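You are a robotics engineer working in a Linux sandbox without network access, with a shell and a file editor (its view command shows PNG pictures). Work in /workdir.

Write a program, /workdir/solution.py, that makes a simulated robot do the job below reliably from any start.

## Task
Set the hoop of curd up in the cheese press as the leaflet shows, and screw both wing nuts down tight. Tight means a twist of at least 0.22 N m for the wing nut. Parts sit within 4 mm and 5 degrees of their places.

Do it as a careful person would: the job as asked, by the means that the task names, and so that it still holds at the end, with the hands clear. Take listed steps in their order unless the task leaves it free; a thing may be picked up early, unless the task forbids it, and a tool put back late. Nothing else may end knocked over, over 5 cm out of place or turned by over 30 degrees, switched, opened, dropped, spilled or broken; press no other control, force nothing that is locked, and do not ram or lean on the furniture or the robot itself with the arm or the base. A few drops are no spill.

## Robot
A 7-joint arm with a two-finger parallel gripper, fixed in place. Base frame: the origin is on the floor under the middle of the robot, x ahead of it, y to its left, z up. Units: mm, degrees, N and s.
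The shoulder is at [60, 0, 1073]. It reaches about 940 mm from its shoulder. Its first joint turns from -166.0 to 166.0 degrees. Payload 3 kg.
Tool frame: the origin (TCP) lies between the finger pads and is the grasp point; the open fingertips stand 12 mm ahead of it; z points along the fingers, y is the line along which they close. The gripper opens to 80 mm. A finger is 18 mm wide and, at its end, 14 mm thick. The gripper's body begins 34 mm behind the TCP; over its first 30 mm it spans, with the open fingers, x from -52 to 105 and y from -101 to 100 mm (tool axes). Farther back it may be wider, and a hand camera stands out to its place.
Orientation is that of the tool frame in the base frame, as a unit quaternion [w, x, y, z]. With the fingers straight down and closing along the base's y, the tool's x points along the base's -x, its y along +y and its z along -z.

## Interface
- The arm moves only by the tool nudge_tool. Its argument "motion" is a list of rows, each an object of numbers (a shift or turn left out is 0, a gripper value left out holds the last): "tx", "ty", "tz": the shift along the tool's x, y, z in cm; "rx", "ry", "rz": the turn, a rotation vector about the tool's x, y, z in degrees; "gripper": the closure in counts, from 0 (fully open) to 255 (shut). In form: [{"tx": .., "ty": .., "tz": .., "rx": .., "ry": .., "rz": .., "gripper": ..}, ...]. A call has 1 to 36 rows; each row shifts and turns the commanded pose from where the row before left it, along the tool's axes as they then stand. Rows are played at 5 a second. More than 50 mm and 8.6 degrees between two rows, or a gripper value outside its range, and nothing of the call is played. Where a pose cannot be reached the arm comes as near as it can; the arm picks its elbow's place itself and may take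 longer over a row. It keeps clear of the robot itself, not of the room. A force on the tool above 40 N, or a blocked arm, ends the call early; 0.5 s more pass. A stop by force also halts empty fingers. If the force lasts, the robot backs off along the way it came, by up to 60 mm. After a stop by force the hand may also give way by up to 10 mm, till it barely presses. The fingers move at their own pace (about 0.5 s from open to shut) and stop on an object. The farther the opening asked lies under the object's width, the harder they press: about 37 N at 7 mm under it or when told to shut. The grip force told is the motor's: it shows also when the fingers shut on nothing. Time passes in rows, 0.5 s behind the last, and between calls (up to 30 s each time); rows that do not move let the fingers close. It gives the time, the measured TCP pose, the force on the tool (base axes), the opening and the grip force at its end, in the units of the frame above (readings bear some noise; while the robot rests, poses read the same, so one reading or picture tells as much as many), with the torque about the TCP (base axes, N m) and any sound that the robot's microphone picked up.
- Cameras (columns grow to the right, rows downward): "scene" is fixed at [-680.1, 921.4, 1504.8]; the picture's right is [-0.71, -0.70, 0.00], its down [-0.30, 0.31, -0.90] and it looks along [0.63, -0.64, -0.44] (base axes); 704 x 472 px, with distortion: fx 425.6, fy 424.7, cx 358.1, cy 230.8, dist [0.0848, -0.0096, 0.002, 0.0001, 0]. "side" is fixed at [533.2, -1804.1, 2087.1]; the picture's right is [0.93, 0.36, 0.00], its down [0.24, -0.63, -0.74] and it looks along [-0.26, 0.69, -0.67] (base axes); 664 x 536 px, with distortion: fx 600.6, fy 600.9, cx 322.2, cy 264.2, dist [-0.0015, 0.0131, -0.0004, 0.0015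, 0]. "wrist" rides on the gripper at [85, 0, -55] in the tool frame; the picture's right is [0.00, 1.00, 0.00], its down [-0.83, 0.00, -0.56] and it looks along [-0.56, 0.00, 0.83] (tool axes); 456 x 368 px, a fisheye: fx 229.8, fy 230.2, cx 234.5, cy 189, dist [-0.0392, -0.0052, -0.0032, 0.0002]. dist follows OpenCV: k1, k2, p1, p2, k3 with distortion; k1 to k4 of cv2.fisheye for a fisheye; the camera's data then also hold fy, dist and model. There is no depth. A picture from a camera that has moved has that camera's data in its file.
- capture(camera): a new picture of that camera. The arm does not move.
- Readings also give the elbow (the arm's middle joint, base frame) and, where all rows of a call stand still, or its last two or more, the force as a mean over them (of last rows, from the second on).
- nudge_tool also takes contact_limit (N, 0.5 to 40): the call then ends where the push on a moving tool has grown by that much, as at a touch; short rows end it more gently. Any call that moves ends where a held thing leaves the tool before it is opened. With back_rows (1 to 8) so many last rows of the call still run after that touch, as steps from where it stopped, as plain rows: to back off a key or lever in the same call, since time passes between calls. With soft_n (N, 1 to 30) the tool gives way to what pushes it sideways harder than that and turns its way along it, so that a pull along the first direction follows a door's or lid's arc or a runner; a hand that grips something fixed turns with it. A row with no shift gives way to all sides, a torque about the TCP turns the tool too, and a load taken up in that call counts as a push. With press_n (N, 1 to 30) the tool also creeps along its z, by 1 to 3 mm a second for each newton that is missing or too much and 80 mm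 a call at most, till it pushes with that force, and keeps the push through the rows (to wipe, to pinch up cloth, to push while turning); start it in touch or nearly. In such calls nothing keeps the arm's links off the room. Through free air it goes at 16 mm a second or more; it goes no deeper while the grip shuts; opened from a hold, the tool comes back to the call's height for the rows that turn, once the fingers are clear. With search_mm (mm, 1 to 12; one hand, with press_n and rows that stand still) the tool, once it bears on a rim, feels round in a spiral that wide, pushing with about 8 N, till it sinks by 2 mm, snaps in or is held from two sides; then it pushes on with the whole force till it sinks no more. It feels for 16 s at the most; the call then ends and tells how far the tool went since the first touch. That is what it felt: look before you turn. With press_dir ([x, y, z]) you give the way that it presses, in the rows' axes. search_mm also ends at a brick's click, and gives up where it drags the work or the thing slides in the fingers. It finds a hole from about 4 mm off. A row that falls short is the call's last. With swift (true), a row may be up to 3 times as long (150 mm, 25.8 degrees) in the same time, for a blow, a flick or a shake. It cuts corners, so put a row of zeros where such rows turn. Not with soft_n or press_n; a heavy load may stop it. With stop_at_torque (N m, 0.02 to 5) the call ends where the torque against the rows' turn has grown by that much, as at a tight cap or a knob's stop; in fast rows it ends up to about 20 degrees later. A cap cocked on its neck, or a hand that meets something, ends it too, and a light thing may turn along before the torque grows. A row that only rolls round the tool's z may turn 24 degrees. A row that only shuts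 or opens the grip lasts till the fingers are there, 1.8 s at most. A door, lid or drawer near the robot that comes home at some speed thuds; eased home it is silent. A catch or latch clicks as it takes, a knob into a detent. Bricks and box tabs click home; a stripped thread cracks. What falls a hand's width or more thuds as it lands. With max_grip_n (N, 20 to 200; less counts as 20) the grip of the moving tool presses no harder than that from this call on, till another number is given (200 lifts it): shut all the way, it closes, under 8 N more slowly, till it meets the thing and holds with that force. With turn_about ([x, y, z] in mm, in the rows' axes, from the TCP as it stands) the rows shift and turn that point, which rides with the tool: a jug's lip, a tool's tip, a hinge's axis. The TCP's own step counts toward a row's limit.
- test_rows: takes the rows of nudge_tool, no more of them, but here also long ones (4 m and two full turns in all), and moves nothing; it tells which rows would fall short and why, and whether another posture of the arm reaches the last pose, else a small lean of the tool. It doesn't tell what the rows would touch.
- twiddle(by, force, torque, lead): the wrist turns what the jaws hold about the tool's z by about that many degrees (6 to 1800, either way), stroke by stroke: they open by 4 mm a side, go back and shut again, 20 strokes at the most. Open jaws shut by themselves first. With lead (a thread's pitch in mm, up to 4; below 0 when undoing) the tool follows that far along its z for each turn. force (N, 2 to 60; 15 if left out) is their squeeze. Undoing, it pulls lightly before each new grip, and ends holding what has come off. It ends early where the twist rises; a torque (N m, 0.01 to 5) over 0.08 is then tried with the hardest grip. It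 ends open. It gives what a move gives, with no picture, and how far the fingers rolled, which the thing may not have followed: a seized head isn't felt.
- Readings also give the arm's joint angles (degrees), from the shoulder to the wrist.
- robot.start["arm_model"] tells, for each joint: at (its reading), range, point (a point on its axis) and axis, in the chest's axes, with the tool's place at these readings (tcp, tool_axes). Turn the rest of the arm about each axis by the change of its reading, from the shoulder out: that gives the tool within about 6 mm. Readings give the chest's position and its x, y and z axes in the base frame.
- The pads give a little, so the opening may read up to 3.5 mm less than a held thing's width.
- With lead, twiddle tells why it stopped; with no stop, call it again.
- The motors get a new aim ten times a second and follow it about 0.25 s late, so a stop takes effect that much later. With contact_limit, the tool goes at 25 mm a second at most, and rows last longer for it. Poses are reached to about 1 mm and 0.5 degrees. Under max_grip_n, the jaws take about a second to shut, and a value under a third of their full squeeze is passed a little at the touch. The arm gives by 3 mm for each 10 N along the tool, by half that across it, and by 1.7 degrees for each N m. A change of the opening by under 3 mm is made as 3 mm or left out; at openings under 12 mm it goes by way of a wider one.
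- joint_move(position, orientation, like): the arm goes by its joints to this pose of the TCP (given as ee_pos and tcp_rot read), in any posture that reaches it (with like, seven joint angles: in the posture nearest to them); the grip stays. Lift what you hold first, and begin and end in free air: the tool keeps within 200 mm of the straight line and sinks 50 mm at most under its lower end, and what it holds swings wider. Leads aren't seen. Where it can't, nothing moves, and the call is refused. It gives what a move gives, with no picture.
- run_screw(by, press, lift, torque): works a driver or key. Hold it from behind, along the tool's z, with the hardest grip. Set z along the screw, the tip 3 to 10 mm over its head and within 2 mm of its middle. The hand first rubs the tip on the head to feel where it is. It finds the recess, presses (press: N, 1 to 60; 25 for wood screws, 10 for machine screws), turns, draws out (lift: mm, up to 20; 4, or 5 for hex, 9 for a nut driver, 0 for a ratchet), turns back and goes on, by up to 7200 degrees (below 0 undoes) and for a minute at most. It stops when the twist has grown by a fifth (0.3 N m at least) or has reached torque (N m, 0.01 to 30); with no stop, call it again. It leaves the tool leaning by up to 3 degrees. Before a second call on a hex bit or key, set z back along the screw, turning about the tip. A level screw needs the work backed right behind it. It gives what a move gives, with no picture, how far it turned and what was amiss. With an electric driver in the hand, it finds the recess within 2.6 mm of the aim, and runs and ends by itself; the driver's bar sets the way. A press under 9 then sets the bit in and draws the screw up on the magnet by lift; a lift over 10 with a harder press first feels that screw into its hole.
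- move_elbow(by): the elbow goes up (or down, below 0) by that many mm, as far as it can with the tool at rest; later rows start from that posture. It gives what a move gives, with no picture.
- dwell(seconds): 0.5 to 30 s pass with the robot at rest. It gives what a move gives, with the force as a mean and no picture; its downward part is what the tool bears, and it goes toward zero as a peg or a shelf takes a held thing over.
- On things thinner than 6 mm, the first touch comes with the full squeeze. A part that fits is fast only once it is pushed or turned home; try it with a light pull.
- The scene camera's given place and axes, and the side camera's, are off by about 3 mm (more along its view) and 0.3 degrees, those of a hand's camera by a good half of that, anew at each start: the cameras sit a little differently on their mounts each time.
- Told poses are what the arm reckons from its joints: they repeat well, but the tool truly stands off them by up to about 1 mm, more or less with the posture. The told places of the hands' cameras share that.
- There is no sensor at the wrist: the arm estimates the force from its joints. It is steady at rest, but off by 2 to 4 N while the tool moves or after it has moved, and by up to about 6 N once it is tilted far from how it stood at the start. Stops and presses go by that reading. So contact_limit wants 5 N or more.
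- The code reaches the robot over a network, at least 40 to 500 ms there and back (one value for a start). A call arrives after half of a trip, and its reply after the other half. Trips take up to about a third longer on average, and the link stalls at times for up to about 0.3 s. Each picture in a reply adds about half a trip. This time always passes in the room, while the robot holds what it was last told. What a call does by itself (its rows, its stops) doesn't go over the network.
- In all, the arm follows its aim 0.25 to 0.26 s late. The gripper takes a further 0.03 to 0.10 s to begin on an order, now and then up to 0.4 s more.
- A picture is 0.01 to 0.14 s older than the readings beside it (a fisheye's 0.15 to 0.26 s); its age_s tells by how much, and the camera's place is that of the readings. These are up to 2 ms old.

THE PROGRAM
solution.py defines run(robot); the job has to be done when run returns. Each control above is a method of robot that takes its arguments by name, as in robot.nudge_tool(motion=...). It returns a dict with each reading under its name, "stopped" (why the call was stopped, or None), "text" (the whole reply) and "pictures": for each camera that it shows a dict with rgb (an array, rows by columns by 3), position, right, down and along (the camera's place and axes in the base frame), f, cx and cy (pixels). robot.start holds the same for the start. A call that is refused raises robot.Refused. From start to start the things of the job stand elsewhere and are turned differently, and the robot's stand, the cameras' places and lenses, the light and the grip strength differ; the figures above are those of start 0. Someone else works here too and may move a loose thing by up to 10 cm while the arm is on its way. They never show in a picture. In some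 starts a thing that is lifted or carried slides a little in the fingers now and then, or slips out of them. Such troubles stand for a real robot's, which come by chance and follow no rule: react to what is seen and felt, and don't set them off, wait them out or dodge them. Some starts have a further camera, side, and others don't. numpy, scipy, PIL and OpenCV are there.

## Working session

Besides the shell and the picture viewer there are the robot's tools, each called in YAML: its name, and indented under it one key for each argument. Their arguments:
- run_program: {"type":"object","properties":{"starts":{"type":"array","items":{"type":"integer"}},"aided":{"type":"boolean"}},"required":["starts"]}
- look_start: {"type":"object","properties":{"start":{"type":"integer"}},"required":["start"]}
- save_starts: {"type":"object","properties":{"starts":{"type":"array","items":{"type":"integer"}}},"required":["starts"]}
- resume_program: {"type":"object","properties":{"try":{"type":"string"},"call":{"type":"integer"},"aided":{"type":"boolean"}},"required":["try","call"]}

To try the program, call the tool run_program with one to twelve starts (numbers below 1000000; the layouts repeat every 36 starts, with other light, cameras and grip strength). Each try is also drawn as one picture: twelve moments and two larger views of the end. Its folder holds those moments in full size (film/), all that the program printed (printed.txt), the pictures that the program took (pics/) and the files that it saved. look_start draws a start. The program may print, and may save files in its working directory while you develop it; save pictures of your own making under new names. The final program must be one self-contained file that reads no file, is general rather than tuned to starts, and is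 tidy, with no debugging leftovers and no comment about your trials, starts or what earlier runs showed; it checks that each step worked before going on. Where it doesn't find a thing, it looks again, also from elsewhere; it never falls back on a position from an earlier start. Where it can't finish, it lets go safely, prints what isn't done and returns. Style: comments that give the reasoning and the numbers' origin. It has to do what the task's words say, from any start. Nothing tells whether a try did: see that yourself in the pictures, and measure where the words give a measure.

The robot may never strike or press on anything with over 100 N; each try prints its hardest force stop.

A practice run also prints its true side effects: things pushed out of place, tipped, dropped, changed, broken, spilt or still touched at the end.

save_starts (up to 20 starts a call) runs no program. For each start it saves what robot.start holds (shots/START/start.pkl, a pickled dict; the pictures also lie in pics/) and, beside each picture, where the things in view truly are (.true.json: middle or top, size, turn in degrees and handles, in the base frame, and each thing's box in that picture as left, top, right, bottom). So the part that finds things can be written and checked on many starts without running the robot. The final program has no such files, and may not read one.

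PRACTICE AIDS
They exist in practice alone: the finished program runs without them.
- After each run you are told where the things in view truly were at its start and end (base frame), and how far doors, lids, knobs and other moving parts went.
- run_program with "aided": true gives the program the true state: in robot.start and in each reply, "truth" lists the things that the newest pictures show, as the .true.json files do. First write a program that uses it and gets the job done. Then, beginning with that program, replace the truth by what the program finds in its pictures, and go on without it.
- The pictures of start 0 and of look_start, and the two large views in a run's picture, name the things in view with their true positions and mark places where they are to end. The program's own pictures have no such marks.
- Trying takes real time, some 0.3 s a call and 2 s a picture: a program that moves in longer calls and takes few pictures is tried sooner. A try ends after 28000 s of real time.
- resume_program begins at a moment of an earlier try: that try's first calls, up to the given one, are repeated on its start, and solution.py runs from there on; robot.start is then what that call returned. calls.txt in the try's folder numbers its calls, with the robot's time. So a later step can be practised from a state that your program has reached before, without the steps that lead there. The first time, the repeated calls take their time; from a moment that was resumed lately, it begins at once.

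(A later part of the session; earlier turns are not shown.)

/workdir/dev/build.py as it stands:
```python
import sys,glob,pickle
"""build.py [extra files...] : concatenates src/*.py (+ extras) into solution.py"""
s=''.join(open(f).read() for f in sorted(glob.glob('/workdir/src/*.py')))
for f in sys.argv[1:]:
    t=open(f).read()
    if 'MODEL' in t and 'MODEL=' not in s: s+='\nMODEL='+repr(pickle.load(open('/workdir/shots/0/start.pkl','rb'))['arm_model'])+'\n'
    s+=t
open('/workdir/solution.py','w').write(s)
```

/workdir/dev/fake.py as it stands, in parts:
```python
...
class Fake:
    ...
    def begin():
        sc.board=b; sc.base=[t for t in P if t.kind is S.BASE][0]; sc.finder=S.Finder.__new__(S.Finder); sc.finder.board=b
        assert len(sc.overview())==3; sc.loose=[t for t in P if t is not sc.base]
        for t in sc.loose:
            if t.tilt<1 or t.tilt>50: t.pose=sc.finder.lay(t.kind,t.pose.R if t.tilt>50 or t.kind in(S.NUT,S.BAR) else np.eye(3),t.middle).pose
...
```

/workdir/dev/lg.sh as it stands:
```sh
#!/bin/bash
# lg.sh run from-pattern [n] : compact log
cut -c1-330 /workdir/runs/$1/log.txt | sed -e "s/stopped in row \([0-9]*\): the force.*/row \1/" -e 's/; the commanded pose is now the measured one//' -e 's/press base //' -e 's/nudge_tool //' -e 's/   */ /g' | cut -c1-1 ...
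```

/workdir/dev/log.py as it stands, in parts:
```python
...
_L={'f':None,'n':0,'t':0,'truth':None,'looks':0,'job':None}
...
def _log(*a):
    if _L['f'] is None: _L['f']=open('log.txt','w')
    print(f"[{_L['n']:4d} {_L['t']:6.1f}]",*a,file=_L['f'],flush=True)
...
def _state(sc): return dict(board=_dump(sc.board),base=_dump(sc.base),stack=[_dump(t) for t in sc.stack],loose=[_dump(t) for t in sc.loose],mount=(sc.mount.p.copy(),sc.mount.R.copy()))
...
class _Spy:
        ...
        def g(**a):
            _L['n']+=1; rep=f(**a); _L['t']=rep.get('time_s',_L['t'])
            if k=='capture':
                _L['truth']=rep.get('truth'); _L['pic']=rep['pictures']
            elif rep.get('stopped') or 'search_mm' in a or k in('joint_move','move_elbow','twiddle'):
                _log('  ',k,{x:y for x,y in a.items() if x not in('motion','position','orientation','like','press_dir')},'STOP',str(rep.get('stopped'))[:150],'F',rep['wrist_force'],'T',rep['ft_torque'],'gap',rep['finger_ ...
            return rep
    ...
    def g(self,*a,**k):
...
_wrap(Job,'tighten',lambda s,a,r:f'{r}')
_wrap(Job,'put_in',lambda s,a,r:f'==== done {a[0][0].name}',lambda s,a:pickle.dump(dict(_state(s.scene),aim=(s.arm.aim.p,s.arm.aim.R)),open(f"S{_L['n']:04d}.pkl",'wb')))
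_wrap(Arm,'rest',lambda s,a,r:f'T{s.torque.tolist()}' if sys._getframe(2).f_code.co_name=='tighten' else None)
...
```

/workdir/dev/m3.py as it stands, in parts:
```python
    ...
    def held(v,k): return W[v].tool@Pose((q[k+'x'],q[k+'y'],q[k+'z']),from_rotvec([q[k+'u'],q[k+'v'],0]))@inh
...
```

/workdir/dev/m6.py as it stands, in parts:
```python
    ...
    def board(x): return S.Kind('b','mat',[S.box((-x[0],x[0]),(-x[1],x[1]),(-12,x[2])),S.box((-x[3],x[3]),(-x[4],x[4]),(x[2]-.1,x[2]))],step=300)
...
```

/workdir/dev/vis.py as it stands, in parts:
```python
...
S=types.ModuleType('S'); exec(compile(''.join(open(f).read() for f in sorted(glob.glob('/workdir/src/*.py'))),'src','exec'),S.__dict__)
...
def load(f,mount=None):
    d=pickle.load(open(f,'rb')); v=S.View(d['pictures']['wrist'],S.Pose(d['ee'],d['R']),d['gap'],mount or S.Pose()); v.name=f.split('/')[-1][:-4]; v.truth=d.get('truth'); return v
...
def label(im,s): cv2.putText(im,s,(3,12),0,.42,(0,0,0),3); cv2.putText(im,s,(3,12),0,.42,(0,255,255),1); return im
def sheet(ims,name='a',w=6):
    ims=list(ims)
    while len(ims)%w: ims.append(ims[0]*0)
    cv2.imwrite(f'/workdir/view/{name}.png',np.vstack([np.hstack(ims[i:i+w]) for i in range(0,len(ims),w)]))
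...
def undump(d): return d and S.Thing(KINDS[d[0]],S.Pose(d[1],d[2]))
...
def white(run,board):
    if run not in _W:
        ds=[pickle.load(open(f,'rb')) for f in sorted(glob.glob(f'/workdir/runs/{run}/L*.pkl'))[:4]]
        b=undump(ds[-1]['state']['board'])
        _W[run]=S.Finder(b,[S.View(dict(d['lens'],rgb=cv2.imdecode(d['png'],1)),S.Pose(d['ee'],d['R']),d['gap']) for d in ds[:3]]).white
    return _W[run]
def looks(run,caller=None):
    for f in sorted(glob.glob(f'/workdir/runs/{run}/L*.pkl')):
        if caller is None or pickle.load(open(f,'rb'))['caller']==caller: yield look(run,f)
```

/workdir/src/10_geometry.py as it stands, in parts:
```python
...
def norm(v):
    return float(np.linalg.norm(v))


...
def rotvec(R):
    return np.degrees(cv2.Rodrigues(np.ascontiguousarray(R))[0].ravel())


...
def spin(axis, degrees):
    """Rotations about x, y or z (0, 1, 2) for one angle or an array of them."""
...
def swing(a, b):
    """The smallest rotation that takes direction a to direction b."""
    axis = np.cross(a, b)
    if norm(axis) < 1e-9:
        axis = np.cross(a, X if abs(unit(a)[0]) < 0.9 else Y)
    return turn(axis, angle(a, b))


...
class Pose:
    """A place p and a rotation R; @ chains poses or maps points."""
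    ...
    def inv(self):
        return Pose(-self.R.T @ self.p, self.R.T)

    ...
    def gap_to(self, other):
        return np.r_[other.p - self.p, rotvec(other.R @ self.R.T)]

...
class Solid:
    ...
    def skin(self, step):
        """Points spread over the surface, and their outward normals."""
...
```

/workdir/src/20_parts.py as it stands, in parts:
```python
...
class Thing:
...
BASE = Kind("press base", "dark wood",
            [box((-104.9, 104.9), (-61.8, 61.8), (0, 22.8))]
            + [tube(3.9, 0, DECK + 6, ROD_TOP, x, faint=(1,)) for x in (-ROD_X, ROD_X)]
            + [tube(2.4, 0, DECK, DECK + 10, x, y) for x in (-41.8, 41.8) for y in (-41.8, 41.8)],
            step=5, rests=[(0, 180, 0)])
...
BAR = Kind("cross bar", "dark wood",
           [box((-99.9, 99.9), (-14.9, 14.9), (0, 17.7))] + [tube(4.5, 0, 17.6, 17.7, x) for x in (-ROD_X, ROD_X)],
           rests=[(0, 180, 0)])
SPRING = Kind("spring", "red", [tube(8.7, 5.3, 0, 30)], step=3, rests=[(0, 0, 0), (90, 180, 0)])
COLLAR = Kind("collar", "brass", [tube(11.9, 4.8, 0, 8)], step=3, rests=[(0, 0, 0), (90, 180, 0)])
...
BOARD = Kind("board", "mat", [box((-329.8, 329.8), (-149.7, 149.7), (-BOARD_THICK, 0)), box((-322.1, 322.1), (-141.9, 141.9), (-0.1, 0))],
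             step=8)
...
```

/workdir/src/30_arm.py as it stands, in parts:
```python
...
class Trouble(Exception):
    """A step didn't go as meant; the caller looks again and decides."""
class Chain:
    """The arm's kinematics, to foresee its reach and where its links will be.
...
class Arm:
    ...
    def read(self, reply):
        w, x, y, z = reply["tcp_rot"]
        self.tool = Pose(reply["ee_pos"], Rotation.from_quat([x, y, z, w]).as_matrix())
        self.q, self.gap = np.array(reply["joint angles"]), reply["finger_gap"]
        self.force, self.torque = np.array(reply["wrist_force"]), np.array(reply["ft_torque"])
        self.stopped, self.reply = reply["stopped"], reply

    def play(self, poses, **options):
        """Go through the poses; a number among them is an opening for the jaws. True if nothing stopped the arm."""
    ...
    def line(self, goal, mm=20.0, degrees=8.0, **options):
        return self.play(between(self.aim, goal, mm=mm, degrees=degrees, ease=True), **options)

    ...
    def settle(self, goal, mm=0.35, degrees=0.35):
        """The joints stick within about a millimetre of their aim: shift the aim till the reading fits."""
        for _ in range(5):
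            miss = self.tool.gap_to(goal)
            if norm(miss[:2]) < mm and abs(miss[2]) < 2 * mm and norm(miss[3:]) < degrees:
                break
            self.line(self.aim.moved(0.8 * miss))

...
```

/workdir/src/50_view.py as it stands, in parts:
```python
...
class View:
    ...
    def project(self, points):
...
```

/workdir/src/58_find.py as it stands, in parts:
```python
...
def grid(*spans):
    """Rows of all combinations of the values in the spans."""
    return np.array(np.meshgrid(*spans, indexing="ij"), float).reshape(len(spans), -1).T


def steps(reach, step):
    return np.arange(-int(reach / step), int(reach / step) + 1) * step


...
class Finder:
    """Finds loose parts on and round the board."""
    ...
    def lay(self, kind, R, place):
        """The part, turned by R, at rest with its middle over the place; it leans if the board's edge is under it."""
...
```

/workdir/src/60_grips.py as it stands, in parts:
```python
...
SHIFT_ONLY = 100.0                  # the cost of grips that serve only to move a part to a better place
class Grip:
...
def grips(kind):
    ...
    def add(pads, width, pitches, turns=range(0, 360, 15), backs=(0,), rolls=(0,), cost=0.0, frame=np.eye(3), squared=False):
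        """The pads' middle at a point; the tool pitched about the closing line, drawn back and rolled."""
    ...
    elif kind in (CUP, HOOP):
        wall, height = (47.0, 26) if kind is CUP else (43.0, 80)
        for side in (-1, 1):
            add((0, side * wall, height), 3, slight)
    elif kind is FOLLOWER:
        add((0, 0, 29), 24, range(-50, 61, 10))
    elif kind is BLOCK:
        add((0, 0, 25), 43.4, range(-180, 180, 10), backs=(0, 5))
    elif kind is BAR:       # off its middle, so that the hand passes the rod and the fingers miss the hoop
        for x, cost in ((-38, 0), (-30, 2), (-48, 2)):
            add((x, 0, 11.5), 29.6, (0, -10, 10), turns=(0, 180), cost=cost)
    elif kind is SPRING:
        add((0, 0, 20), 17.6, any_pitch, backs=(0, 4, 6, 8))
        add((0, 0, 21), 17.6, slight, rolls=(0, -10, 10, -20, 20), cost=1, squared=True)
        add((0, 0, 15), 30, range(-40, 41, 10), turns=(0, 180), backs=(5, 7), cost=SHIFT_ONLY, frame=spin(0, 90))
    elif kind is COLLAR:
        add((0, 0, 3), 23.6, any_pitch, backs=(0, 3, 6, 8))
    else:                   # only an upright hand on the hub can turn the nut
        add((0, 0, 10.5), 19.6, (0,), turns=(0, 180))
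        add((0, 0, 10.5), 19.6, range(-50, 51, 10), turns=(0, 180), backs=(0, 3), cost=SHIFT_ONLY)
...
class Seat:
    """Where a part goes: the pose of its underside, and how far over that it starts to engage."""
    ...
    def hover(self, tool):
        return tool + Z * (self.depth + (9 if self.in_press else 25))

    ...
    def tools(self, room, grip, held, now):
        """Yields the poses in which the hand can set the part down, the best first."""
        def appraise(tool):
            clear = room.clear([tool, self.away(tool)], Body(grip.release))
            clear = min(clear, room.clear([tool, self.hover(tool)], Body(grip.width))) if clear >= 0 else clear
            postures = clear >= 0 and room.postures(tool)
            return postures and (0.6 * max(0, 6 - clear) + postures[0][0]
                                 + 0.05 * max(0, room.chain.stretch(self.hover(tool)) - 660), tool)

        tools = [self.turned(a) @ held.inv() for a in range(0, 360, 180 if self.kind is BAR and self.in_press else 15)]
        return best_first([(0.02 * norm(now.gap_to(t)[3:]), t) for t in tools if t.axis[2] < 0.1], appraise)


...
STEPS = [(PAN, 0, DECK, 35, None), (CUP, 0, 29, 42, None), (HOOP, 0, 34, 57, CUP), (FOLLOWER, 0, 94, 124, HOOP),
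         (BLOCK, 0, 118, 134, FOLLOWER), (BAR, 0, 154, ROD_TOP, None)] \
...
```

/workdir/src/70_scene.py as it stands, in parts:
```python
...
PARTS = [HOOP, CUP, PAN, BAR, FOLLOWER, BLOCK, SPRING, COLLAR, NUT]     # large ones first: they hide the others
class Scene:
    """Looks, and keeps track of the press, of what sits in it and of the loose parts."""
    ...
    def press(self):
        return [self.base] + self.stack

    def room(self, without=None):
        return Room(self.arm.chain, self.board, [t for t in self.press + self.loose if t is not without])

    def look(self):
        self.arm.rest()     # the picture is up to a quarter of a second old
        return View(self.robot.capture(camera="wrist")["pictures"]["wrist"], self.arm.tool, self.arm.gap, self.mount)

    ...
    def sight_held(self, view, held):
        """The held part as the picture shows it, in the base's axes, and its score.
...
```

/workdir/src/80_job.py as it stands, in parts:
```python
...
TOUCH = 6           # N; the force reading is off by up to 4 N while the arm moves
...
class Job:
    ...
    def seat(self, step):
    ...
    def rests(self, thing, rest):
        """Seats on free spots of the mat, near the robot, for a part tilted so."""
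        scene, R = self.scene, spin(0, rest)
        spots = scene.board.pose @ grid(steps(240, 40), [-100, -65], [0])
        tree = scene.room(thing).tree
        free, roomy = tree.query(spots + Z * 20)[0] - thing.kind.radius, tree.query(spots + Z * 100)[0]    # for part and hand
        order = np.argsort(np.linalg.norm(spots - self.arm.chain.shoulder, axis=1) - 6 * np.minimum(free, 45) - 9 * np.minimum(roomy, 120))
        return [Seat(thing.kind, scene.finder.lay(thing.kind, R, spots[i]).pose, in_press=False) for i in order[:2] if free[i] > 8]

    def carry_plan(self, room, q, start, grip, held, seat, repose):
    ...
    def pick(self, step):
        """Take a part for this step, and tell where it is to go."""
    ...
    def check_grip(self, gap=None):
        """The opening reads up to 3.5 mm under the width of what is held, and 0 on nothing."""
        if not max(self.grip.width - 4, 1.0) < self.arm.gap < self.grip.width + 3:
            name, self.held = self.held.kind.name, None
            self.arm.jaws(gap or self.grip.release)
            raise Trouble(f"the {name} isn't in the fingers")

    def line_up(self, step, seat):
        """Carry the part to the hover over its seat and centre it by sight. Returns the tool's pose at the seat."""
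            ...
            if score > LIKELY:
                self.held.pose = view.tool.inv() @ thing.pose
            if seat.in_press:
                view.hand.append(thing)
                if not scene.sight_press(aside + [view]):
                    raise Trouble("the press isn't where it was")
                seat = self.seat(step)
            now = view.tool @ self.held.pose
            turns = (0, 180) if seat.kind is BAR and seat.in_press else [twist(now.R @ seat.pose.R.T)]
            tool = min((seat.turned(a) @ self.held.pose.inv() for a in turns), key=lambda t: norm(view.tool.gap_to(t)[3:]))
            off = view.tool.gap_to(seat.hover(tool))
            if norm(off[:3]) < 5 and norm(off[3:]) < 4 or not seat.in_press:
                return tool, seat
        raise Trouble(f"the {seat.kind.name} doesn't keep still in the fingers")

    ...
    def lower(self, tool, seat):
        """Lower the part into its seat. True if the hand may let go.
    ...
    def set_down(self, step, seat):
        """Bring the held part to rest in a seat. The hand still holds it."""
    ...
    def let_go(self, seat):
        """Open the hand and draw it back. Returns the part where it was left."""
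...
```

```bash
cd /workdir; cat > dev/mkres.py <<'E'
# mkres.py RUN CALL : writes dev/_state.py, which makes Scene.begin restore the state logged at that call (build with: dev/log.py dev/_state.py)
from vis import *
run,n=sys.argv[1],int(sys.argv[2]); st=pickle.load(open(f'/workdir/runs/{run}/S{n:04d}.pkl','rb'))
def L(x): return x.tolist() if isinstance(x,np.ndarray) else [L(y) for y in x] if isinstance(x,(list,tuple)) else x
st={k:L(v) for k,v in st.items()}
st.setdefault('white',None); st['white']=st['white'] or white(run,undump(st['board'])).tolist()
open('/workdir/dev/_state.py','w').write(f'''
STATE={st!r}
def _restore(sc):
    K={{k.name:k for k in PARTS+[BASE,BOARD]}}; T=lambda d:Thing(K[d[0]],Pose(d[1],d[2]))
    sc.board,sc.base,sc.stack,sc.loose=T(STATE['board']),T(STATE['base']),[T(d) for d in STATE['stack']],[T(d) for d in STATE['loose']]
    sc.mount=Pose(*STATE['mount']); sc.finder=Finder.__new__(Finder); sc.finder.board=sc.board; sc.finder.white=np.array(STATE['white']); sc.arm.aim=Pose(*STATE['aim'])
Scene.begin=_restore
_ci=Chain.__init__
Chain.__init__=lambda s,st:_ci(s,dict(st,arm_model=MODEL))
''')
E
python3 - <<'E'
import re
def sub(f,a,b):
    s=open(f).read(); assert s.count(a)==1,(f,a,s.count(a)); open(f,'w').write(s.replace(a,b))
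sub('src/60_grips.py','''    elif kind is BAR:       # off its middle, so that the hand passes the rod and the fingers miss the hoop
        for x, cost in ((-38, 0), (-30, 2), (-48, 2)):
            add((x, 0, 11.5), 29.6, (0, -10, 10), turns=(0, 180), cost=cost)
''','''    elif kind is BAR:       # pushed off its middle it locks on the rods; the pitch lifts the camera over the near one
        add((0, 0, 12.5), 29.6, (14,), turns=(0, 180))
        for x in (0, -30, 30, -50):
            add((x, 0, 12), 29.6, (0, -15, 15), turns=(0, 180), cost=SHIFT_ONLY + 0.1 * abs(x))
''')
sub('src/60_grips.py',"180 if self.kind is BAR and self.in_press else 15","180 if self.kind is BAR else 15")
sub('src/80_job.py','''        scene, R = self.scene, spin(0, rest)
        spots = scene.board.pose @ grid(steps(240, 40), [-100, -65], [0])
        tree = scene.room(thing).tree
        free, roomy = tree.query(spots + Z * 20)[0] - thing.kind.radius, tree.query(spots + Z * 100)[0]    # for part and hand
        order = np.argsort(np.linalg.norm(spots - self.arm.chain.shoulder, axis=1) - 6 * np.minimum(free, 45) - 9 * np.minimum(roomy, 120))
        return [Seat(thing.kind, scene.finder.lay(thing.kind, R, spots[i]).pose, in_press=False) for i in order[:2] if free[i] > 8]
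''','''        scene, kind, found = self.scene, thing.kind, []
        tree = scene.room(thing).tree
        for spot in scene.board.pose @ grid(steps(240, 40), [-124] * (kind is BAR) + [-100, -65], [0]):
            pose = scene.finder.lay(kind, scene.board.pose.R @ spin(0, rest), spot).pose
            free, roomy = tree.query(pose @ kind.skin[::3] + Z * 10)[0].min(), tree.query(spot + Z * 100)[0]   # for part and hand
            if free > 8:
                cost = norm(spot - self.arm.chain.shoulder) - 6 * min(free, 10 if kind is BAR else 45) - 9 * min(roomy, 120)
                found.append((cost, Seat(kind, pose, in_press=False)))
        return [seat for _, seat in sorted(found, key=lambda f: f[0])[:2]]
''')
sub('src/80_job.py',"turns = (0, 180) if seat.kind is BAR and seat.in_press else","turns = (0, 180) if seat.kind is BAR else")
sub('dev/log.py',"dict(_state(s.scene),aim=","dict(_state(s.scene),white=s.scene.finder.white,aim=")
E
cd dev; export OMP_NUM_THREADS=1 OPENBLAS_NUM_THREADS=1; (python3 fake.py $(seq 0 17) > /tmp/f1 2>&1 & python3 fake.py $(seq 18 35) > /tmp/f2 2>&1; wait); cat /tmp/f1 /tmp/f2 | cut -c1-200
```

```text
0 ok sim494 cpu8 bar>MAT:0/0 bar:14/14 spri:20/20
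1 ok sim504 cpu7 foll:40/40 JM bar>MAT:0/0 bar:14/14 spri:20/20
2 ok sim559 cpu10 foll>MAT:44/50 JM JM bar>MAT:0/0 bar:14/14 JM spri_L:0/90[4s] nut>MAT:0/0
3 ok sim530 cpu9 bar>MAT:0/0 bar:14/14 spri:30/30 JM nut>MAT:20/20
4 ok sim501 cpu10 pan:12/12[3s] JM bar>MAT:0/0 bar:14/14 JM JM
5 ok sim489 cpu7 bar>MAT:0/0 bar:14/14 spri:14/14
6 ok sim514 cpu7 foll:30/40 JM bar>MAT:0/0 bar:14/14 JM JM
7 ok sim476 cpu30 bar:14/14 spri:20/20[24s] JM
8 ok sim490 cpu12 cup:0/0[3s] bar>MAT:0/0 bar:14/14 spri:30/30[4s]
9 ok sim526 cpu9 bar>MAT:0/0 bar:14/14 nut>MAT:0/0[4s] JM JM
10 ok sim507 cpu8 bar>MAT:0/0 bar:14/14 spri_L:30/120 JM
11 ok sim564 cpu18 bar>MAT:0/0 bar:14/14 spri:40/40[11s] spri:30/30 nut>MAT:10/10 JM JM nut_L>MAT:25/65
12 ok sim487 cpu5 bar>MAT:0/0 bar:14/14 spri:20/20
13 ok sim531 cpu9 cup:0/0[3s] foll:25/40 JM bar>MAT:0/0 bar:14/14 nut>MAT:20/20
14 ok sim516 cpu22 bar>MAT:0/0 bar:14/14 spri:30/30[17s] nut>MAT:0/0
15 ok sim494 cpu9 cup:0/0[3s] foll:17/20 bar>MAT:0/0 bar:14/14 spri:30/30 spri:20/20 JM
16 ok sim507 cpu10 bar>MAT:0/0 bar:14/14 spri_L:0/90[5s]
17 ok sim517 cpu5 bar>MAT:0/0 bar:14/14 JM nut>MAT:20/20
18 ok sim524 cpu7 bar>MAT:0/0 bar:14/14 spri:30/30 JM nut>MAT:0/0
19 ok sim529 cpu9 cup:0/0[3s] bar>MAT:0/0 bar:14/14 spri:20/20 JM nut>MAT:0/0
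20 ok sim502 cpu9 bar>MAT:0/0 bar:14/14 spri:10/10[4s] JM JM
21 ok sim529 cpu6 bar>MAT:0/0 bar:14/14 nut_L>MAT:45/45
22 ok sim545 cpu6 bar>MAT:0/0 bar:14/14 nut>MAT:0/0 JM
23 ok sim493 cpu5 bar>MAT:0/0 bar:14/14
24 ok sim522 cpu6 JM bar>MAT:0/0 bar:14/14 spri:20/20 nut_L>MAT:25/65
25 ok sim508 cpu5 bar>MAT:0/0 bar:14/14
26 ok sim499 cpu9 cup:0/0[3s] foll:36/40 JM bar>MAT:0/0 bar:14/14 spri:20/20
27 ok sim560 cpu7 bar>MAT:0/0 bar:14/14 spri_L:40/130 JM nut>MAT:20/20 JM JM
28 ok sim485 cpu9 JM bar:14/14 spri_L:0/90[4s] JM
29 ok sim560 cpu15 foll>MAT:42/50 JM bar>MAT:0/0 JM bar:14/14 spri:40/40[6s] spri:40/40 JM
30 ok sim527 cpu9 foll:40/40 JM bar>MAT:0/0 bar:14/14 spri_L:0/90[3s] nut>MAT:20/20
31 ok sim543 cpu9 foll:35/40 JM JM bar>MAT:0/0 bar:14/14 nut>MAT:10/10 JM
32 ok sim504 cpu6 bar>MAT:0/0 bar:14/14
33 ok sim551 cpu16 bloc_L>MAT:30/60 bar>MAT:0/0 bar:14/14 spri:30/30[4s] nut>MAT:30/30[6s] JM
34 ok sim506 cpu8 foll:18/20 bar>MAT:0/0 bar:14/14 spri_L:0/90[4s] JM JM
35 ok sim542 cpu7 foll:40/40 JM bar>MAT:0/0 bar:14/14 nut>MAT:30/30
```

```bash
cd /workdir; (cd dev; python3 mkres.py 018_start72 133); cat > dev/exp6.py <<'E'

def _work(job):
    job.scene.begin(); arm,sc=job.arm,job.scene; step=STEPS[5]
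    seat=job.pick(step); seat=job.set_down(step,seat); sc.loose.append(job.let_go(seat))
    seat=job.pick(step); _log('HELD')
    for dx,dy,da in [(0,0,0),(0,1,0),(0,-1,0),(1,0,0),(-1,0,0),(0,2,0),(0,-2,0),(2,0,0),(-2,0,0),(0,0,.7),(0,0,-.7),(0,1,.7),(0,-1,.7),(0,0,1.4)]:
        tool,seat=job.line_up(step,seat)
        c=tool@job.held.pose.p; B=sc.base.pose.R
        t=Pose(c+B@(dx,dy,0),spin(2,da))@Pose(-c)@tool
        top=t+Z*seat.depth
        arm.line(top+Z*3); arm.settle(top+Z*3,0.3,0.2); sc.look(); f0=arm.force.copy(); t0=arm.torque.copy()
        arm.line(arm.aim-Z*8,mm=1.5,contact_limit=TOUCH); st=arm.stopped
        v=sc.look(); th,s=sc.sight_held(v,job.held); g=top.gap_to(arm.tool)
        _log('EXP',(dx,dy,da),'stop',bool(st),'at',B.T@g[:3],g[3:],'dF',B.T@(arm.force-f0),'dT',np.round(B.T@(arm.torque-t0),2).tolist(),'tilt',round(float(rotvec(B.T@swing(Z,th.pose.axis)@B)[1]),1))
        arm.line(arm.aim+Z*(top.p[2]+9-arm.aim.p[2]),mm=3,contact_limit=TOUCH)
    raise Trouble('end')
Job.work=_work; Job.stand_clear=lambda s:None
E
python3 dev/build.py dev/log.py dev/_state.py dev/exp6.py
```

```text
(no output)
```

resume_program:
  try: "018_start72"
  call: 132
  aided: true

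```text
start 72: the program ran to its end; ended at 227 s after 39 calls; force stops 0; side effects: press bar is still touched; picture: runs/019_start72/film.png
truly, at the start (base frame, mm): press base middle [449.0, 484.0, 862.0], turned -45.0 degrees; drip pan middle [346.0, 636.0, 760.0], turned -45.0 degrees; drain cup middle [227.0, 504.0, 766.0], turned -26.0 degrees; cheese hoop middle [187.0, 651.0, 797.0], turned 125.0 degrees; follower disc middle [675.0, 322.0, 772.0], turned -45.0 degrees; pusher block middle [647.0, 226.0, 770.0], turned 116.0 degrees; cross bar middle [378.0, 357.0, 761.0], turned -45.0 degrees; press spring middle [593.0, 467.0, 767.0], turned 100.0 degrees; brass collar middle [502.0, 325.0, 768.0], turned -45.0 degrees; press spring middle [565.0, 251.0, 767.0], turned -48.0 degrees; brass collar middle [541.0, 286.0, 768.0], turned -45.0 degrees; wing nut middle [767.0, 289.0, 752.0], turned 159.0 degrees; wing nut middle [624.0, 147.0, 752.0], turned 88.0 degrees
truly, at the end (base frame, mm): press base middle [449.0, 484.0, 862.0], turned -45.0 degrees; drip pan middle [450.0, 484.0, 785.0], turned -45.0 degrees; drain cup middle [450.0, 484.0, 795.0], turned -28.0 degrees; cheese hoop middle [451.0, 484.0, 831.0], turned 126.0 degrees; follower disc middle [451.0, 484.0, 866.0], turned -75.0 degrees; pusher block middle [451.0, 483.0, 888.0], turned 116.0 degrees; cross bar middle [449.0, 485.0, 985.0], turned -45.0 degrees; press spring middle [593.0, 467.0, 767.0], turned 100.0 degrees; brass collar middle [502.0, 325.0, 768.0], turned -45.0 degrees; press spring middle [565.0, 251.0, 767.0], turned -48.0 degrees; brass collar middle [541.0, 286.0, 768.0], turned -45.0 degrees; wing nut middle [767.0, 289.0, 752.0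], turned 159.0 degrees; wing nut middle [624.0, 147.0, 752.0], turned 88.0 degrees; parts board middle [421.0, 456.0, 755.0], turned -45.0 degrees; leaflet middle [579.0, 681.0, 873.0], turned -42.0 degrees; lamp chimney middle [470.0, 506.0, 601.0], turned -45.0 degrees
_limit=TOUCH); st=arm.stopped
             ~~~~~~~^~~~
TypeError: unsupported operand type(s) for -: 'Pose' and 'float'
```

```bash
cd /workdir; dev/lg.sh 019_start72 "." 30 | grep -v '^ '; sed -i 's/arm.aim-Z\*8/arm.aim+Z*-8/' dev/exp6.py; python3 dev/build.py dev/log.py dev/_state.py dev/exp6.py
```

```text
[ 0 0.0] decide cross bar tilt0 at[ 40.2 -100.1 8.8] lean0 pitch0 cost103.0 gap47 press=False steps1 
[ 4 182.6] relocate cross bar tilt0.0/0 err[ 1.9 0.4 -0.2] dyaw-0.1 moved 1.1 
[ 9 189.7] pick gap 29.4 F[-0.8 -1.4 -1.4] 
[ 12 194.4] sight_held score 0.72 cross bar tilt0.4/0 err[2. 0.8 0.2] dyaw-0.6 slid [-0. -1.5 -0.1 0.1 -0.4 -0.3] 
[ 13 197.6] {'contact_limit': 6} STOP row 11
[ 13 197.6] lower True off [1.2 1.2 0. 0.3 0.3 0.6] F[-0.5 -1.6 -0.4] gap 29.4 q[ 42. 38. 26. 120. -33. 29. -43.] 
[ 16 201.2] decide cross bar tilt0 at[-200. -63.6 8.8] lean14 pitch14 cost1.1 gap47 press=True steps1 
[ 20 204.6] relocate cross bar tilt0.0/0 err[ 1.8 0.4 -0. ] dyaw-0.5 moved 0.5 
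[ 24 211.4] pick gap 29.4 F[-1.7 -0.5 -1.1] 
[ 24 211.4] HELD
[ 31 220.4] sight_held score 0.70 cross bar tilt0.3/0 err[ 1.9 0.3 -0.8] dyaw0.1 slid [-0.3 -1.4 0.1 -0. 0.2 -0.1] 
[ 31 220.4] sight_press True tilt0.0/0 err[2.2 1.1 0.1] dyaw-0.0 
[ 39 226.7] Traceback (most recent call last):
TypeError: unsupported operand type(s) for -: 'Pose' and 'float'

[ 39 226.7] END cpu 1.513355206
```

resume_program:
  try: "018_start72"
  call: 132
  aided: true

```text
start 72: the program ran to its end; ended at 456 s after 282 calls; force stops 0; side effects: press bar is still touched; picture: runs/020_start72/film.png
truly, at the start (base frame, mm): press base middle [449.0, 484.0, 862.0], turned -45.0 degrees; drip pan middle [346.0, 636.0, 760.0], turned -45.0 degrees; drain cup middle [227.0, 504.0, 766.0], turned -26.0 degrees; cheese hoop middle [187.0, 651.0, 797.0], turned 125.0 degrees; follower disc middle [675.0, 322.0, 772.0], turned -45.0 degrees; pusher block middle [647.0, 226.0, 770.0], turned 116.0 degrees; cross bar middle [378.0, 357.0, 761.0], turned -45.0 degrees; press spring middle [593.0, 467.0, 767.0], turned 100.0 degrees; brass collar middle [502.0, 325.0, 768.0], turned -45.0 degrees; press spring middle [565.0, 251.0, 767.0], turned -48.0 degrees; brass collar middle [541.0, 286.0, 768.0], turned -45.0 degrees; wing nut middle [767.0, 289.0, 752.0], turned 159.0 degrees; wing nut middle [624.0, 147.0, 752.0], turned 88.0 degrees
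truly, at the end (base frame, mm): press base middle [449.0, 484.0, 862.0], turned -45.0 degrees; drip pan middle [450.0, 484.0, 785.0], turned -45.0 degrees; drain cup middle [450.0, 484.0, 795.0], turned -28.0 degrees; cheese hoop middle [451.0, 484.0, 831.0], turned 126.0 degrees; follower disc middle [451.0, 484.0, 866.0], turned -75.0 degrees; pusher block middle [451.0, 483.0, 888.0], turned 116.0 degrees; cross bar middle [449.0, 484.0, 990.0], turned -43.0 degrees; press spring middle [593.0, 467.0, 767.0], turned 100.0 degrees; brass collar middle [502.0, 325.0, 768.0], turned -45.0 degrees; press spring middle [565.0, 251.0, 767.0], turned -48.0 degrees; brass collar middle [541.0, 286.0, 768.0], turned -45.0 degrees; wing nut middle [767.0, 289.0, 752.0], turned 159.0 degrees; wing nut middle [624.0, 147.0, 752.0], turned 88.0 degrees; parts board middle [421.0, 456.0, 755.0], turned -45.0 degrees; leaflet middle [579.0, 681.0, 873.0], turned -42.0 degrees; lamp chimney middle [470.0, 506.0, 601.0], turned -45.0 degrees
Stopped: end. Not done: cross bar, spring, spring, collar, collar, wing nut, wing nut, tightening the nuts.
```

```bash
cd /workdir; dev/lg.sh 020_start72 HELD 200 | grep -v sight_
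```

```text
[ 25 211.8] HELD
[ 43 230.3] EXP (0, 0, 0) stop False at [-0.7 0.2 -4.8] [-0. 0.1 0. ] dF [-3. -0.1 1.1] dT [0.16, -0.42, -0.05] tilt -0.1
[ 62 248.2] EXP (0, 1, 0) stop False at [ 0.3 0.4 -4.9] [-0. 0.2 -0.2] dF [ 0.8 -0.2 2.4] dT [0.06, -0.0, 0.06] tilt -0.1
[ 79 265.0] {'contact_limit': 6} STOP row 7
[ 81 266.1] EXP (0, -1, 0) stop True at [-0.1 0.4 -0.4] [-0.2 0.1 0. ] dF [-0.4 0.5 0.1] dT [0.08, -0.04, -0.11] tilt 0.0
[ 100 284.0] EXP (1, 0, 0) stop False at [-0.3 0.1 -4.3] [-0. -0.1 0. ] dF [-0.4 -0.4 0.5] dT [0.0, -0.17, -0.01] tilt -0.0
[ 115 298.7] EXP (-1, 0, 0) stop False at [ 0.3 0.1 -4.9] [-0.1 -0. -0. ] dF [-0.2 0.6 2.8] dT [-0.18, -0.07, -0.07] tilt 0.2
[ 131 314.9] {'contact_limit': 6} STOP row 7
[ 133 316.0] EXP (0, 2, 0) stop True at [ 0.1 -0.4 -4.5] [ 0. -0.2 0.1] dF [-1. -1.3 1.5] dT [0.14, -0.14, 0.05] tilt 0.0
[ 150 332.8] {'contact_limit': 6} STOP row 6
[ 152 333.9] EXP (0, -2, 0) stop True at [0.4 0.2 0.3] [-0.2 -0.2 0.2] dF [-0.3 -0.3 2.3] dT [0.03, -0.11, -0.0] tilt 0.2
[ 169 350.2] {'contact_limit': 6} STOP row 6
[ 171 351.3] EXP (2, 0, 0) stop True at [ 0.5 -0.2 -0.5] [-0.1 -0. 0.3] dF [0.6 0.8 2.3] dT [-0.09, -0.01, 0.05] tilt 0.2
[ 188 368.0] {'contact_limit': 6} STOP row 7
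[ 190 369.1] EXP (-2, 0, 0) stop True at [ 1. 0. -1.4] [-0.2 -0. 0.3] dF [ 1.8 -0.7 1. ] dT [0.01, -0.04, 0.06] tilt 0.1
[ 207 385.7] {'contact_limit': 6} STOP row 7
[ 209 386.8] EXP (0, 0, 0.7) stop True at [-0.5 0.3 -1.1] [ 0.2 0.3 -0.1] dF [-0.1 0.5 0.9] dT [0.06, -0.05, -0.24] tilt -0.2
[ 228 404.5] EXP (0, 0, -0.7) stop False at [-0.3 -0.6 -2.1] [ 0.7 0.5 -0.2] dF [-1.8 0.5 3.5] dT [0.04, -0.48, 0.02] tilt -1.0
[ 244 420.0] EXP (0, 1, 0.7) stop False at [ 0.1 -0.2 -5.1] [-0. 0. -0.1] dF [-0.9 -0.9 0.4] dT [0.2, -0.16, -0.02] tilt -0.2
[ 260 435.9] {'contact_limit': 6} STOP row 6
[ 262 437.0] EXP (0, -1, 0.7) stop True at [-1.2 0.2 -0.5] [-0.4 0.2 0.1] dF [1.8 0.1 2.1] dT [0.05, 0.43, 0.09] tilt 0.3
[ 279 453.4] {'contact_limit': 6} STOP row 6
[ 281 454.5] EXP (0, 0, 1.4) stop True at [-0.3 0. 0.2] [-0.2 0. 0.3] dF [ 0.8 0.3 -0.2] dT [-0.11, 0.07, 0.11] tilt 0.2
[ 282 456.2] END cpu 6.787860116
```

```bash
cd /workdir/dev; cat > /tmp/a.py <<'E'
from vis import *
L=list(looks('020_start72','_work'))
ims=[]
for v,sc,held in L[0:28:2][:12]:
    bar=S.Thing(S.BAR,v.tool@held.pose); 
    e=max((bar.pose@(x,0,17.7) for x in(-82,82)),key=lambda p:(v.tool.inv()@p)[0])
    c=v.project(e); h=36; z=300/(2*h); M=np.array([[z,0,-(c[0]-h)*z],[0,z,-(c[1]-h)*z]])
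    ims.append(label(cv2.warpAffine(np.ascontiguousarray(v.lens['rgb'][...,::-1]),M,(300,300),flags=cv2.INTER_CUBIC),v.name))
for i in (0,1): v=L[i][0]; ims.append(cv2.resize(v.lens['rgb'][...,::-1],(300,300)))
sheet(ims,w=7)
E
cp /tmp/a.py ./_a.py; python3 _a.py
```

```text
(no output)
```

View /workdir/view/a.png

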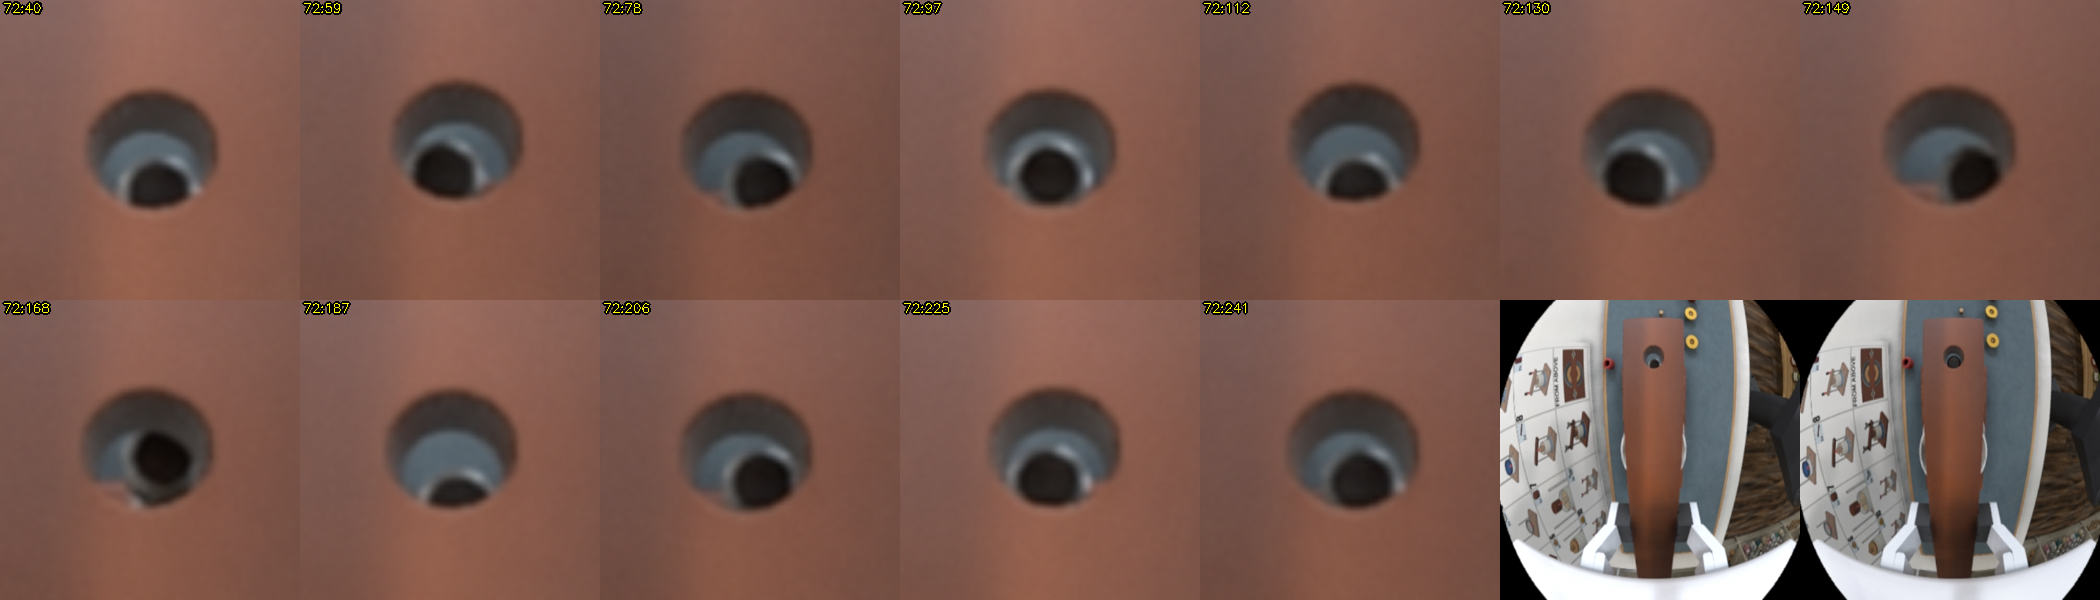

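```bash
cd /workdir; cat > dev/ed.py <<'E'
def sub(f,a,b):
    f='/workdir/'+f; s=open(f).read(); assert s.count(a)==1,(f,a,s.count(a)); open(f,'w').write(s.replace(a,b))
def between(f,a,b,new):
    """replace from the start of marker a up to (not including) marker b"""
    f='/workdir/'+f; s=open(f).read(); assert s.count(a)==1,(a,s.count(a)); i=s.index(a); j=s.index(b,i+1); open(f,'w').write(s[:i]+new+s[j:])
E
cd dev; python3 - <<'E'
from ed import *
between('src/80_job.py',"        searched = kind is BAR or not seat.in_press","    def let_go",'''        searched, over, stalls = not seat.in_press, np.inf, 0
        while stalls < 2:
            arm.line(arm.aim + Z * (tool.p[2] + end - arm.tool.p[2]), mm=3, contact_limit=TOUCH)
            self.check_grip()
            before, over = over, arm.tool.p[2] - tool.p[2]
            if over < (min(3.0, 0.5 * seat.depth) if seat.in_press else 5):
                return True
            stalls += over > before - 3
            if over > seat.depth - 4.5 and not searched:
                searched = True
                arm.play([arm.aim] * 2, press_n=3, search_mm=4, press_dir=(arm.aim.R.T @ -Z).tolist())
        # What is well on its rod, but canted by the grip, slides home when it is let go.
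        return seat.in_press and kind in (SPRING, COLLAR) and over < seat.depth - 8

    def lift(self, z):
        """Raise the hand gently, since what sticks on the rods would lift the press. True if it came up."""
        arm = self.arm
        return any(arm.line(arm.aim + Z * (z - arm.aim.p[2]), mm=5, contact_limit=TOUCH + 1) for _ in range(4))

    def set_down(self, step, seat):
        """Bring the held part to rest in a seat. The hand still holds it."""
        for _ in range(4):
            tool, seat = self.line_up(step, seat)
            if self.lower(tool, seat) or not self.lift(seat.hover(tool).p[2]):
                return seat
        raise Trouble(f"the {seat.kind.name} doesn't go into its place")

''')
E
cd ..; cat > dev/exp6.py <<'E'

def _work(job):
    job.scene.begin(); arm,sc=job.arm,job.scene; step=STEPS[5]
    seat=job.pick(step); seat=job.set_down(step,seat); sc.loose.append(job.let_go(seat))
    seat=job.pick(step); _log('HELD')
    for dx,dy,da in [(0,-1.5,0),(2,0,0),(0,0,.8),(-2,3,-.5),(0,0,1.5),(0,1.8,0),(1,0,-.7)]:
        tool,seat=job.line_up(step,seat)
        c=tool@job.held.pose.p; B=sc.base.pose.R
        t=Pose(c+B@(dx,dy,0),spin(2,da))@Pose(-c)@tool
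        ok=job.lower(t,seat)
        v=sc.look(); th,s=sc.sight_held(v,job.held); g=t.gap_to(arm.tool)
        _log('EXP',(dx,dy,da),ok,'at',B.T@g[:3],g[3:],'F',B.T@(arm.force),'tilt',round(float(rotvec(B.T@swing(Z,th.pose.axis)@B)[1]),1),[(x['centre'],x['yaw']) for x in _L['truth'] if x['name']=='press base'])
        _log('lift',job.lift(seat.hover(tool).p[2]))
    raise Trouble('end')
Job.work=_work; Job.stand_clear=lambda s:None
E
python3 dev/build.py dev/log.py dev/_state.py dev/exp6.py
```

```text
(no output)
```

resume_program:
  try: "018_start72"
  call: 132
  aided: true

```text
start 72: the program ran to its end; ended at 422 s after 166 calls; force stops 0; side effects: press bar is still touched; picture: runs/021_start72/film.png
truly, at the start (base frame, mm): press base middle [449.0, 484.0, 862.0], turned -45.0 degrees; drip pan middle [346.0, 636.0, 760.0], turned -45.0 degrees; drain cup middle [227.0, 504.0, 766.0], turned -26.0 degrees; cheese hoop middle [187.0, 651.0, 797.0], turned 125.0 degrees; follower disc middle [675.0, 322.0, 772.0], turned -45.0 degrees; pusher block middle [647.0, 226.0, 770.0], turned 116.0 degrees; cross bar middle [378.0, 357.0, 761.0], turned -45.0 degrees; press spring middle [593.0, 467.0, 767.0], turned 100.0 degrees; brass collar middle [502.0, 325.0, 768.0], turned -45.0 degrees; press spring middle [565.0, 251.0, 767.0], turned -48.0 degrees; brass collar middle [541.0, 286.0, 768.0], turned -45.0 degrees; wing nut middle [767.0, 289.0, 752.0], turned 159.0 degrees; wing nut middle [624.0, 147.0, 752.0], turned 88.0 degrees
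truly, at the end (base frame, mm): press base middle [449.0, 484.0, 862.0], turned -45.0 degrees; drip pan middle [450.0, 484.0, 785.0], turned -44.0 degrees; drain cup middle [450.0, 484.0, 795.0], turned -27.0 degrees; cheese hoop middle [451.0, 483.0, 831.0], turned 127.0 degrees; follower disc middle [451.0, 481.0, 866.0], turned -74.0 degrees; pusher block middle [451.0, 481.0, 888.0], turned 116.0 degrees; cross bar middle [449.0, 484.0, 989.0], turned -45.0 degrees; press spring middle [593.0, 467.0, 767.0], turned 100.0 degrees; brass collar middle [502.0, 325.0, 768.0], turned -45.0 degrees; press spring middle [565.0, 251.0, 767.0], turned -48.0 degrees; brass collar middle [541.0, 286.0, 768.0], turned -45.0 degrees; wing nut middle [767.0, 289.0, 752.0], turned 159.0 degrees; wing nut middle [624.0, 147.0, 752.0], turned 88.0 degrees; parts board middle [421.0, 456.0, 755.0], turned -45.0 degrees; leaflet middle [579.0, 681.0, 873.0], turned -42.0 degrees; lamp chimney middle [470.0, 506.0, 601.0], turned -45.0 degrees
Stopped: end. Not done: cross bar, spring, spring, collar, collar, wing nut, wing nut, tightening the nuts.
```

```bash
cd /workdir; dev/lg.sh 021_start72 HELD 200 | grep -v 'sight_\|lower '
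```

```text
[ 24 210.7] HELD
[ 38 226.4] {'contact_limit': 6} STOP row 5
[ 39 241.6] {'press_n': 3, 'search_mm': 4} STOP None F [0.4, -1.4, 0.3] T [0.07, 0.08, 0.12] gap 29.4 q [ 33. 24. 24. 107. -29. 56. -64.]
[ 42 244.7] EXP (0, -1.5, 0) True at [0.5 1.1 0.6] [-0.5 -0.3 0.7] F [-1.7 0.6 -3.2] tilt 1.4 [([449.0, 484.0, 862.0], -45.0)]
[ 43 248.8] lift True
[ 57 261.8] {'contact_limit': 6} STOP row 5
[ 58 268.0] {'press_n': 3, 'search_mm': 4} STOP stopped in row 2: it sank and bears again, or is held from two sides F [-1.9, -1.3, 0.8] T [0.32, -0.05, 0.06] gap 29.4 q 
[ 59 269.2] {'contact_limit': 6} STOP row 3
[ 60 270.5] {'contact_limit': 6} STOP row 3
[ 61 271.8] {'contact_limit': 6} STOP row 3
[ 63 272.9] EXP (2, 0, 0) False at [-1.2 0.1 44.4] [-3.8 -5.1 -0.5] F [-1. 2.1 -0.6] tilt 5.8 [([449.0, 484.0, 862.0], -45.0)]
[ 64 275.3] lift True
[ 76 286.9] {'contact_limit': 6} STOP row 5
[ 77 296.1] {'press_n': 3, 'search_mm': 4} STOP None F [-0.4, -0.6, -1.0] T [0.05, -0.01, 0.13] gap 29.4 q [ 32. 24. 24. 108. -28. 55. -64.]
[ 80 299.2] EXP (0, 0, 0.8) True at [-0.1 0. 1.1] [-0.1 -0.3 -0.8] F [-1.1 0.9 0.8] tilt 2.3 [([449.0, 484.0, 862.0], -45.0)]
[ 81 303.3] lift True
[ 95 316.4] {'contact_limit': 6} STOP row 5
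[ 96 333.6] {'press_n': 3, 'search_mm': 4} STOP None F [0.9, -0.8, 3.3] T [0.13, -0.06, -0.04] gap 29.4 q [ 29. 19. 27. 108. -23. 59. -70.]
[ 97 334.9] {'contact_limit': 6} STOP row 3
[ 98 336.1] {'contact_limit': 6} STOP row 3
[ 100 337.2] EXP (-2, 3, -0.5) False at [ 2.2 4.3 65.1] [-0.5 0.1 2.5] F [-0.8 2.1 0.7] tilt 0.1 [([449.0, 484.0, 862.0], -45.0)]
[ 101 338.6] lift True
[ 115 351.6] {'contact_limit': 6} STOP row 5
[ 116 363.4] {'press_n': 3, 'search_mm': 4} STOP None F [-1.0, 0.5, -1.5] T [0.23, 0.19, 0.12] gap 29.4 q [ 31. 24. 25. 107. -29. 57. -64.]
[ 117 365.6] {'contact_limit': 6} STOP row 8
[ 120 367.9] EXP (0, 0, 1.5) True at [-0.2 1.2 1.5] [-2.3 -1.9 -1.4] F [0.9 0.8 0.1] tilt 2.0 [([449.0, 484.0, 862.0], -45.0)]
[ 121 370.5] {'contact_limit': 7} STOP row 8
[ 122 372.6] {'contact_limit': 7} STOP row 8
[ 123 374.2] lift True
[ 137 387.7] {'contact_limit': 6} STOP row 6
[ 138 389.1] {'contact_limit': 6} STOP row 4
[ 139 390.7] {'contact_limit': 6} STOP row 5
[ 140 392.8] {'contact_limit': 6} STOP row 8
[ 141 394.2] {'contact_limit': 6} STOP row 4
[ 143 395.3] EXP (0, 1.8, 0) False at [-0.6 -0.6 40. ] [ 0.1 -0.3 0.1] F [-1. -3. -1.6] tilt -4.4 [([449.0, 484.0, 862.0], -44.0)]
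[ 144 397.9] lift True
[ 161 415.8] {'contact_limit': 6} STOP row 17
[ 162 416.9] {'contact_limit': 6} STOP row 3
[ 163 418.2] {'contact_limit': 6} STOP row 3
[ 165 419.3] EXP (1, 0, -0.7) False at [ 0.1 0.1 27.8] [ 0. -0.1 0.3] F [-0.6 0.5 -0.3] tilt -0.2 [([449.0, 484.0, 862.0], -45.0)]
[ 166 422.4] lift True
[ 166 422.4] END cpu 4.052792219
```

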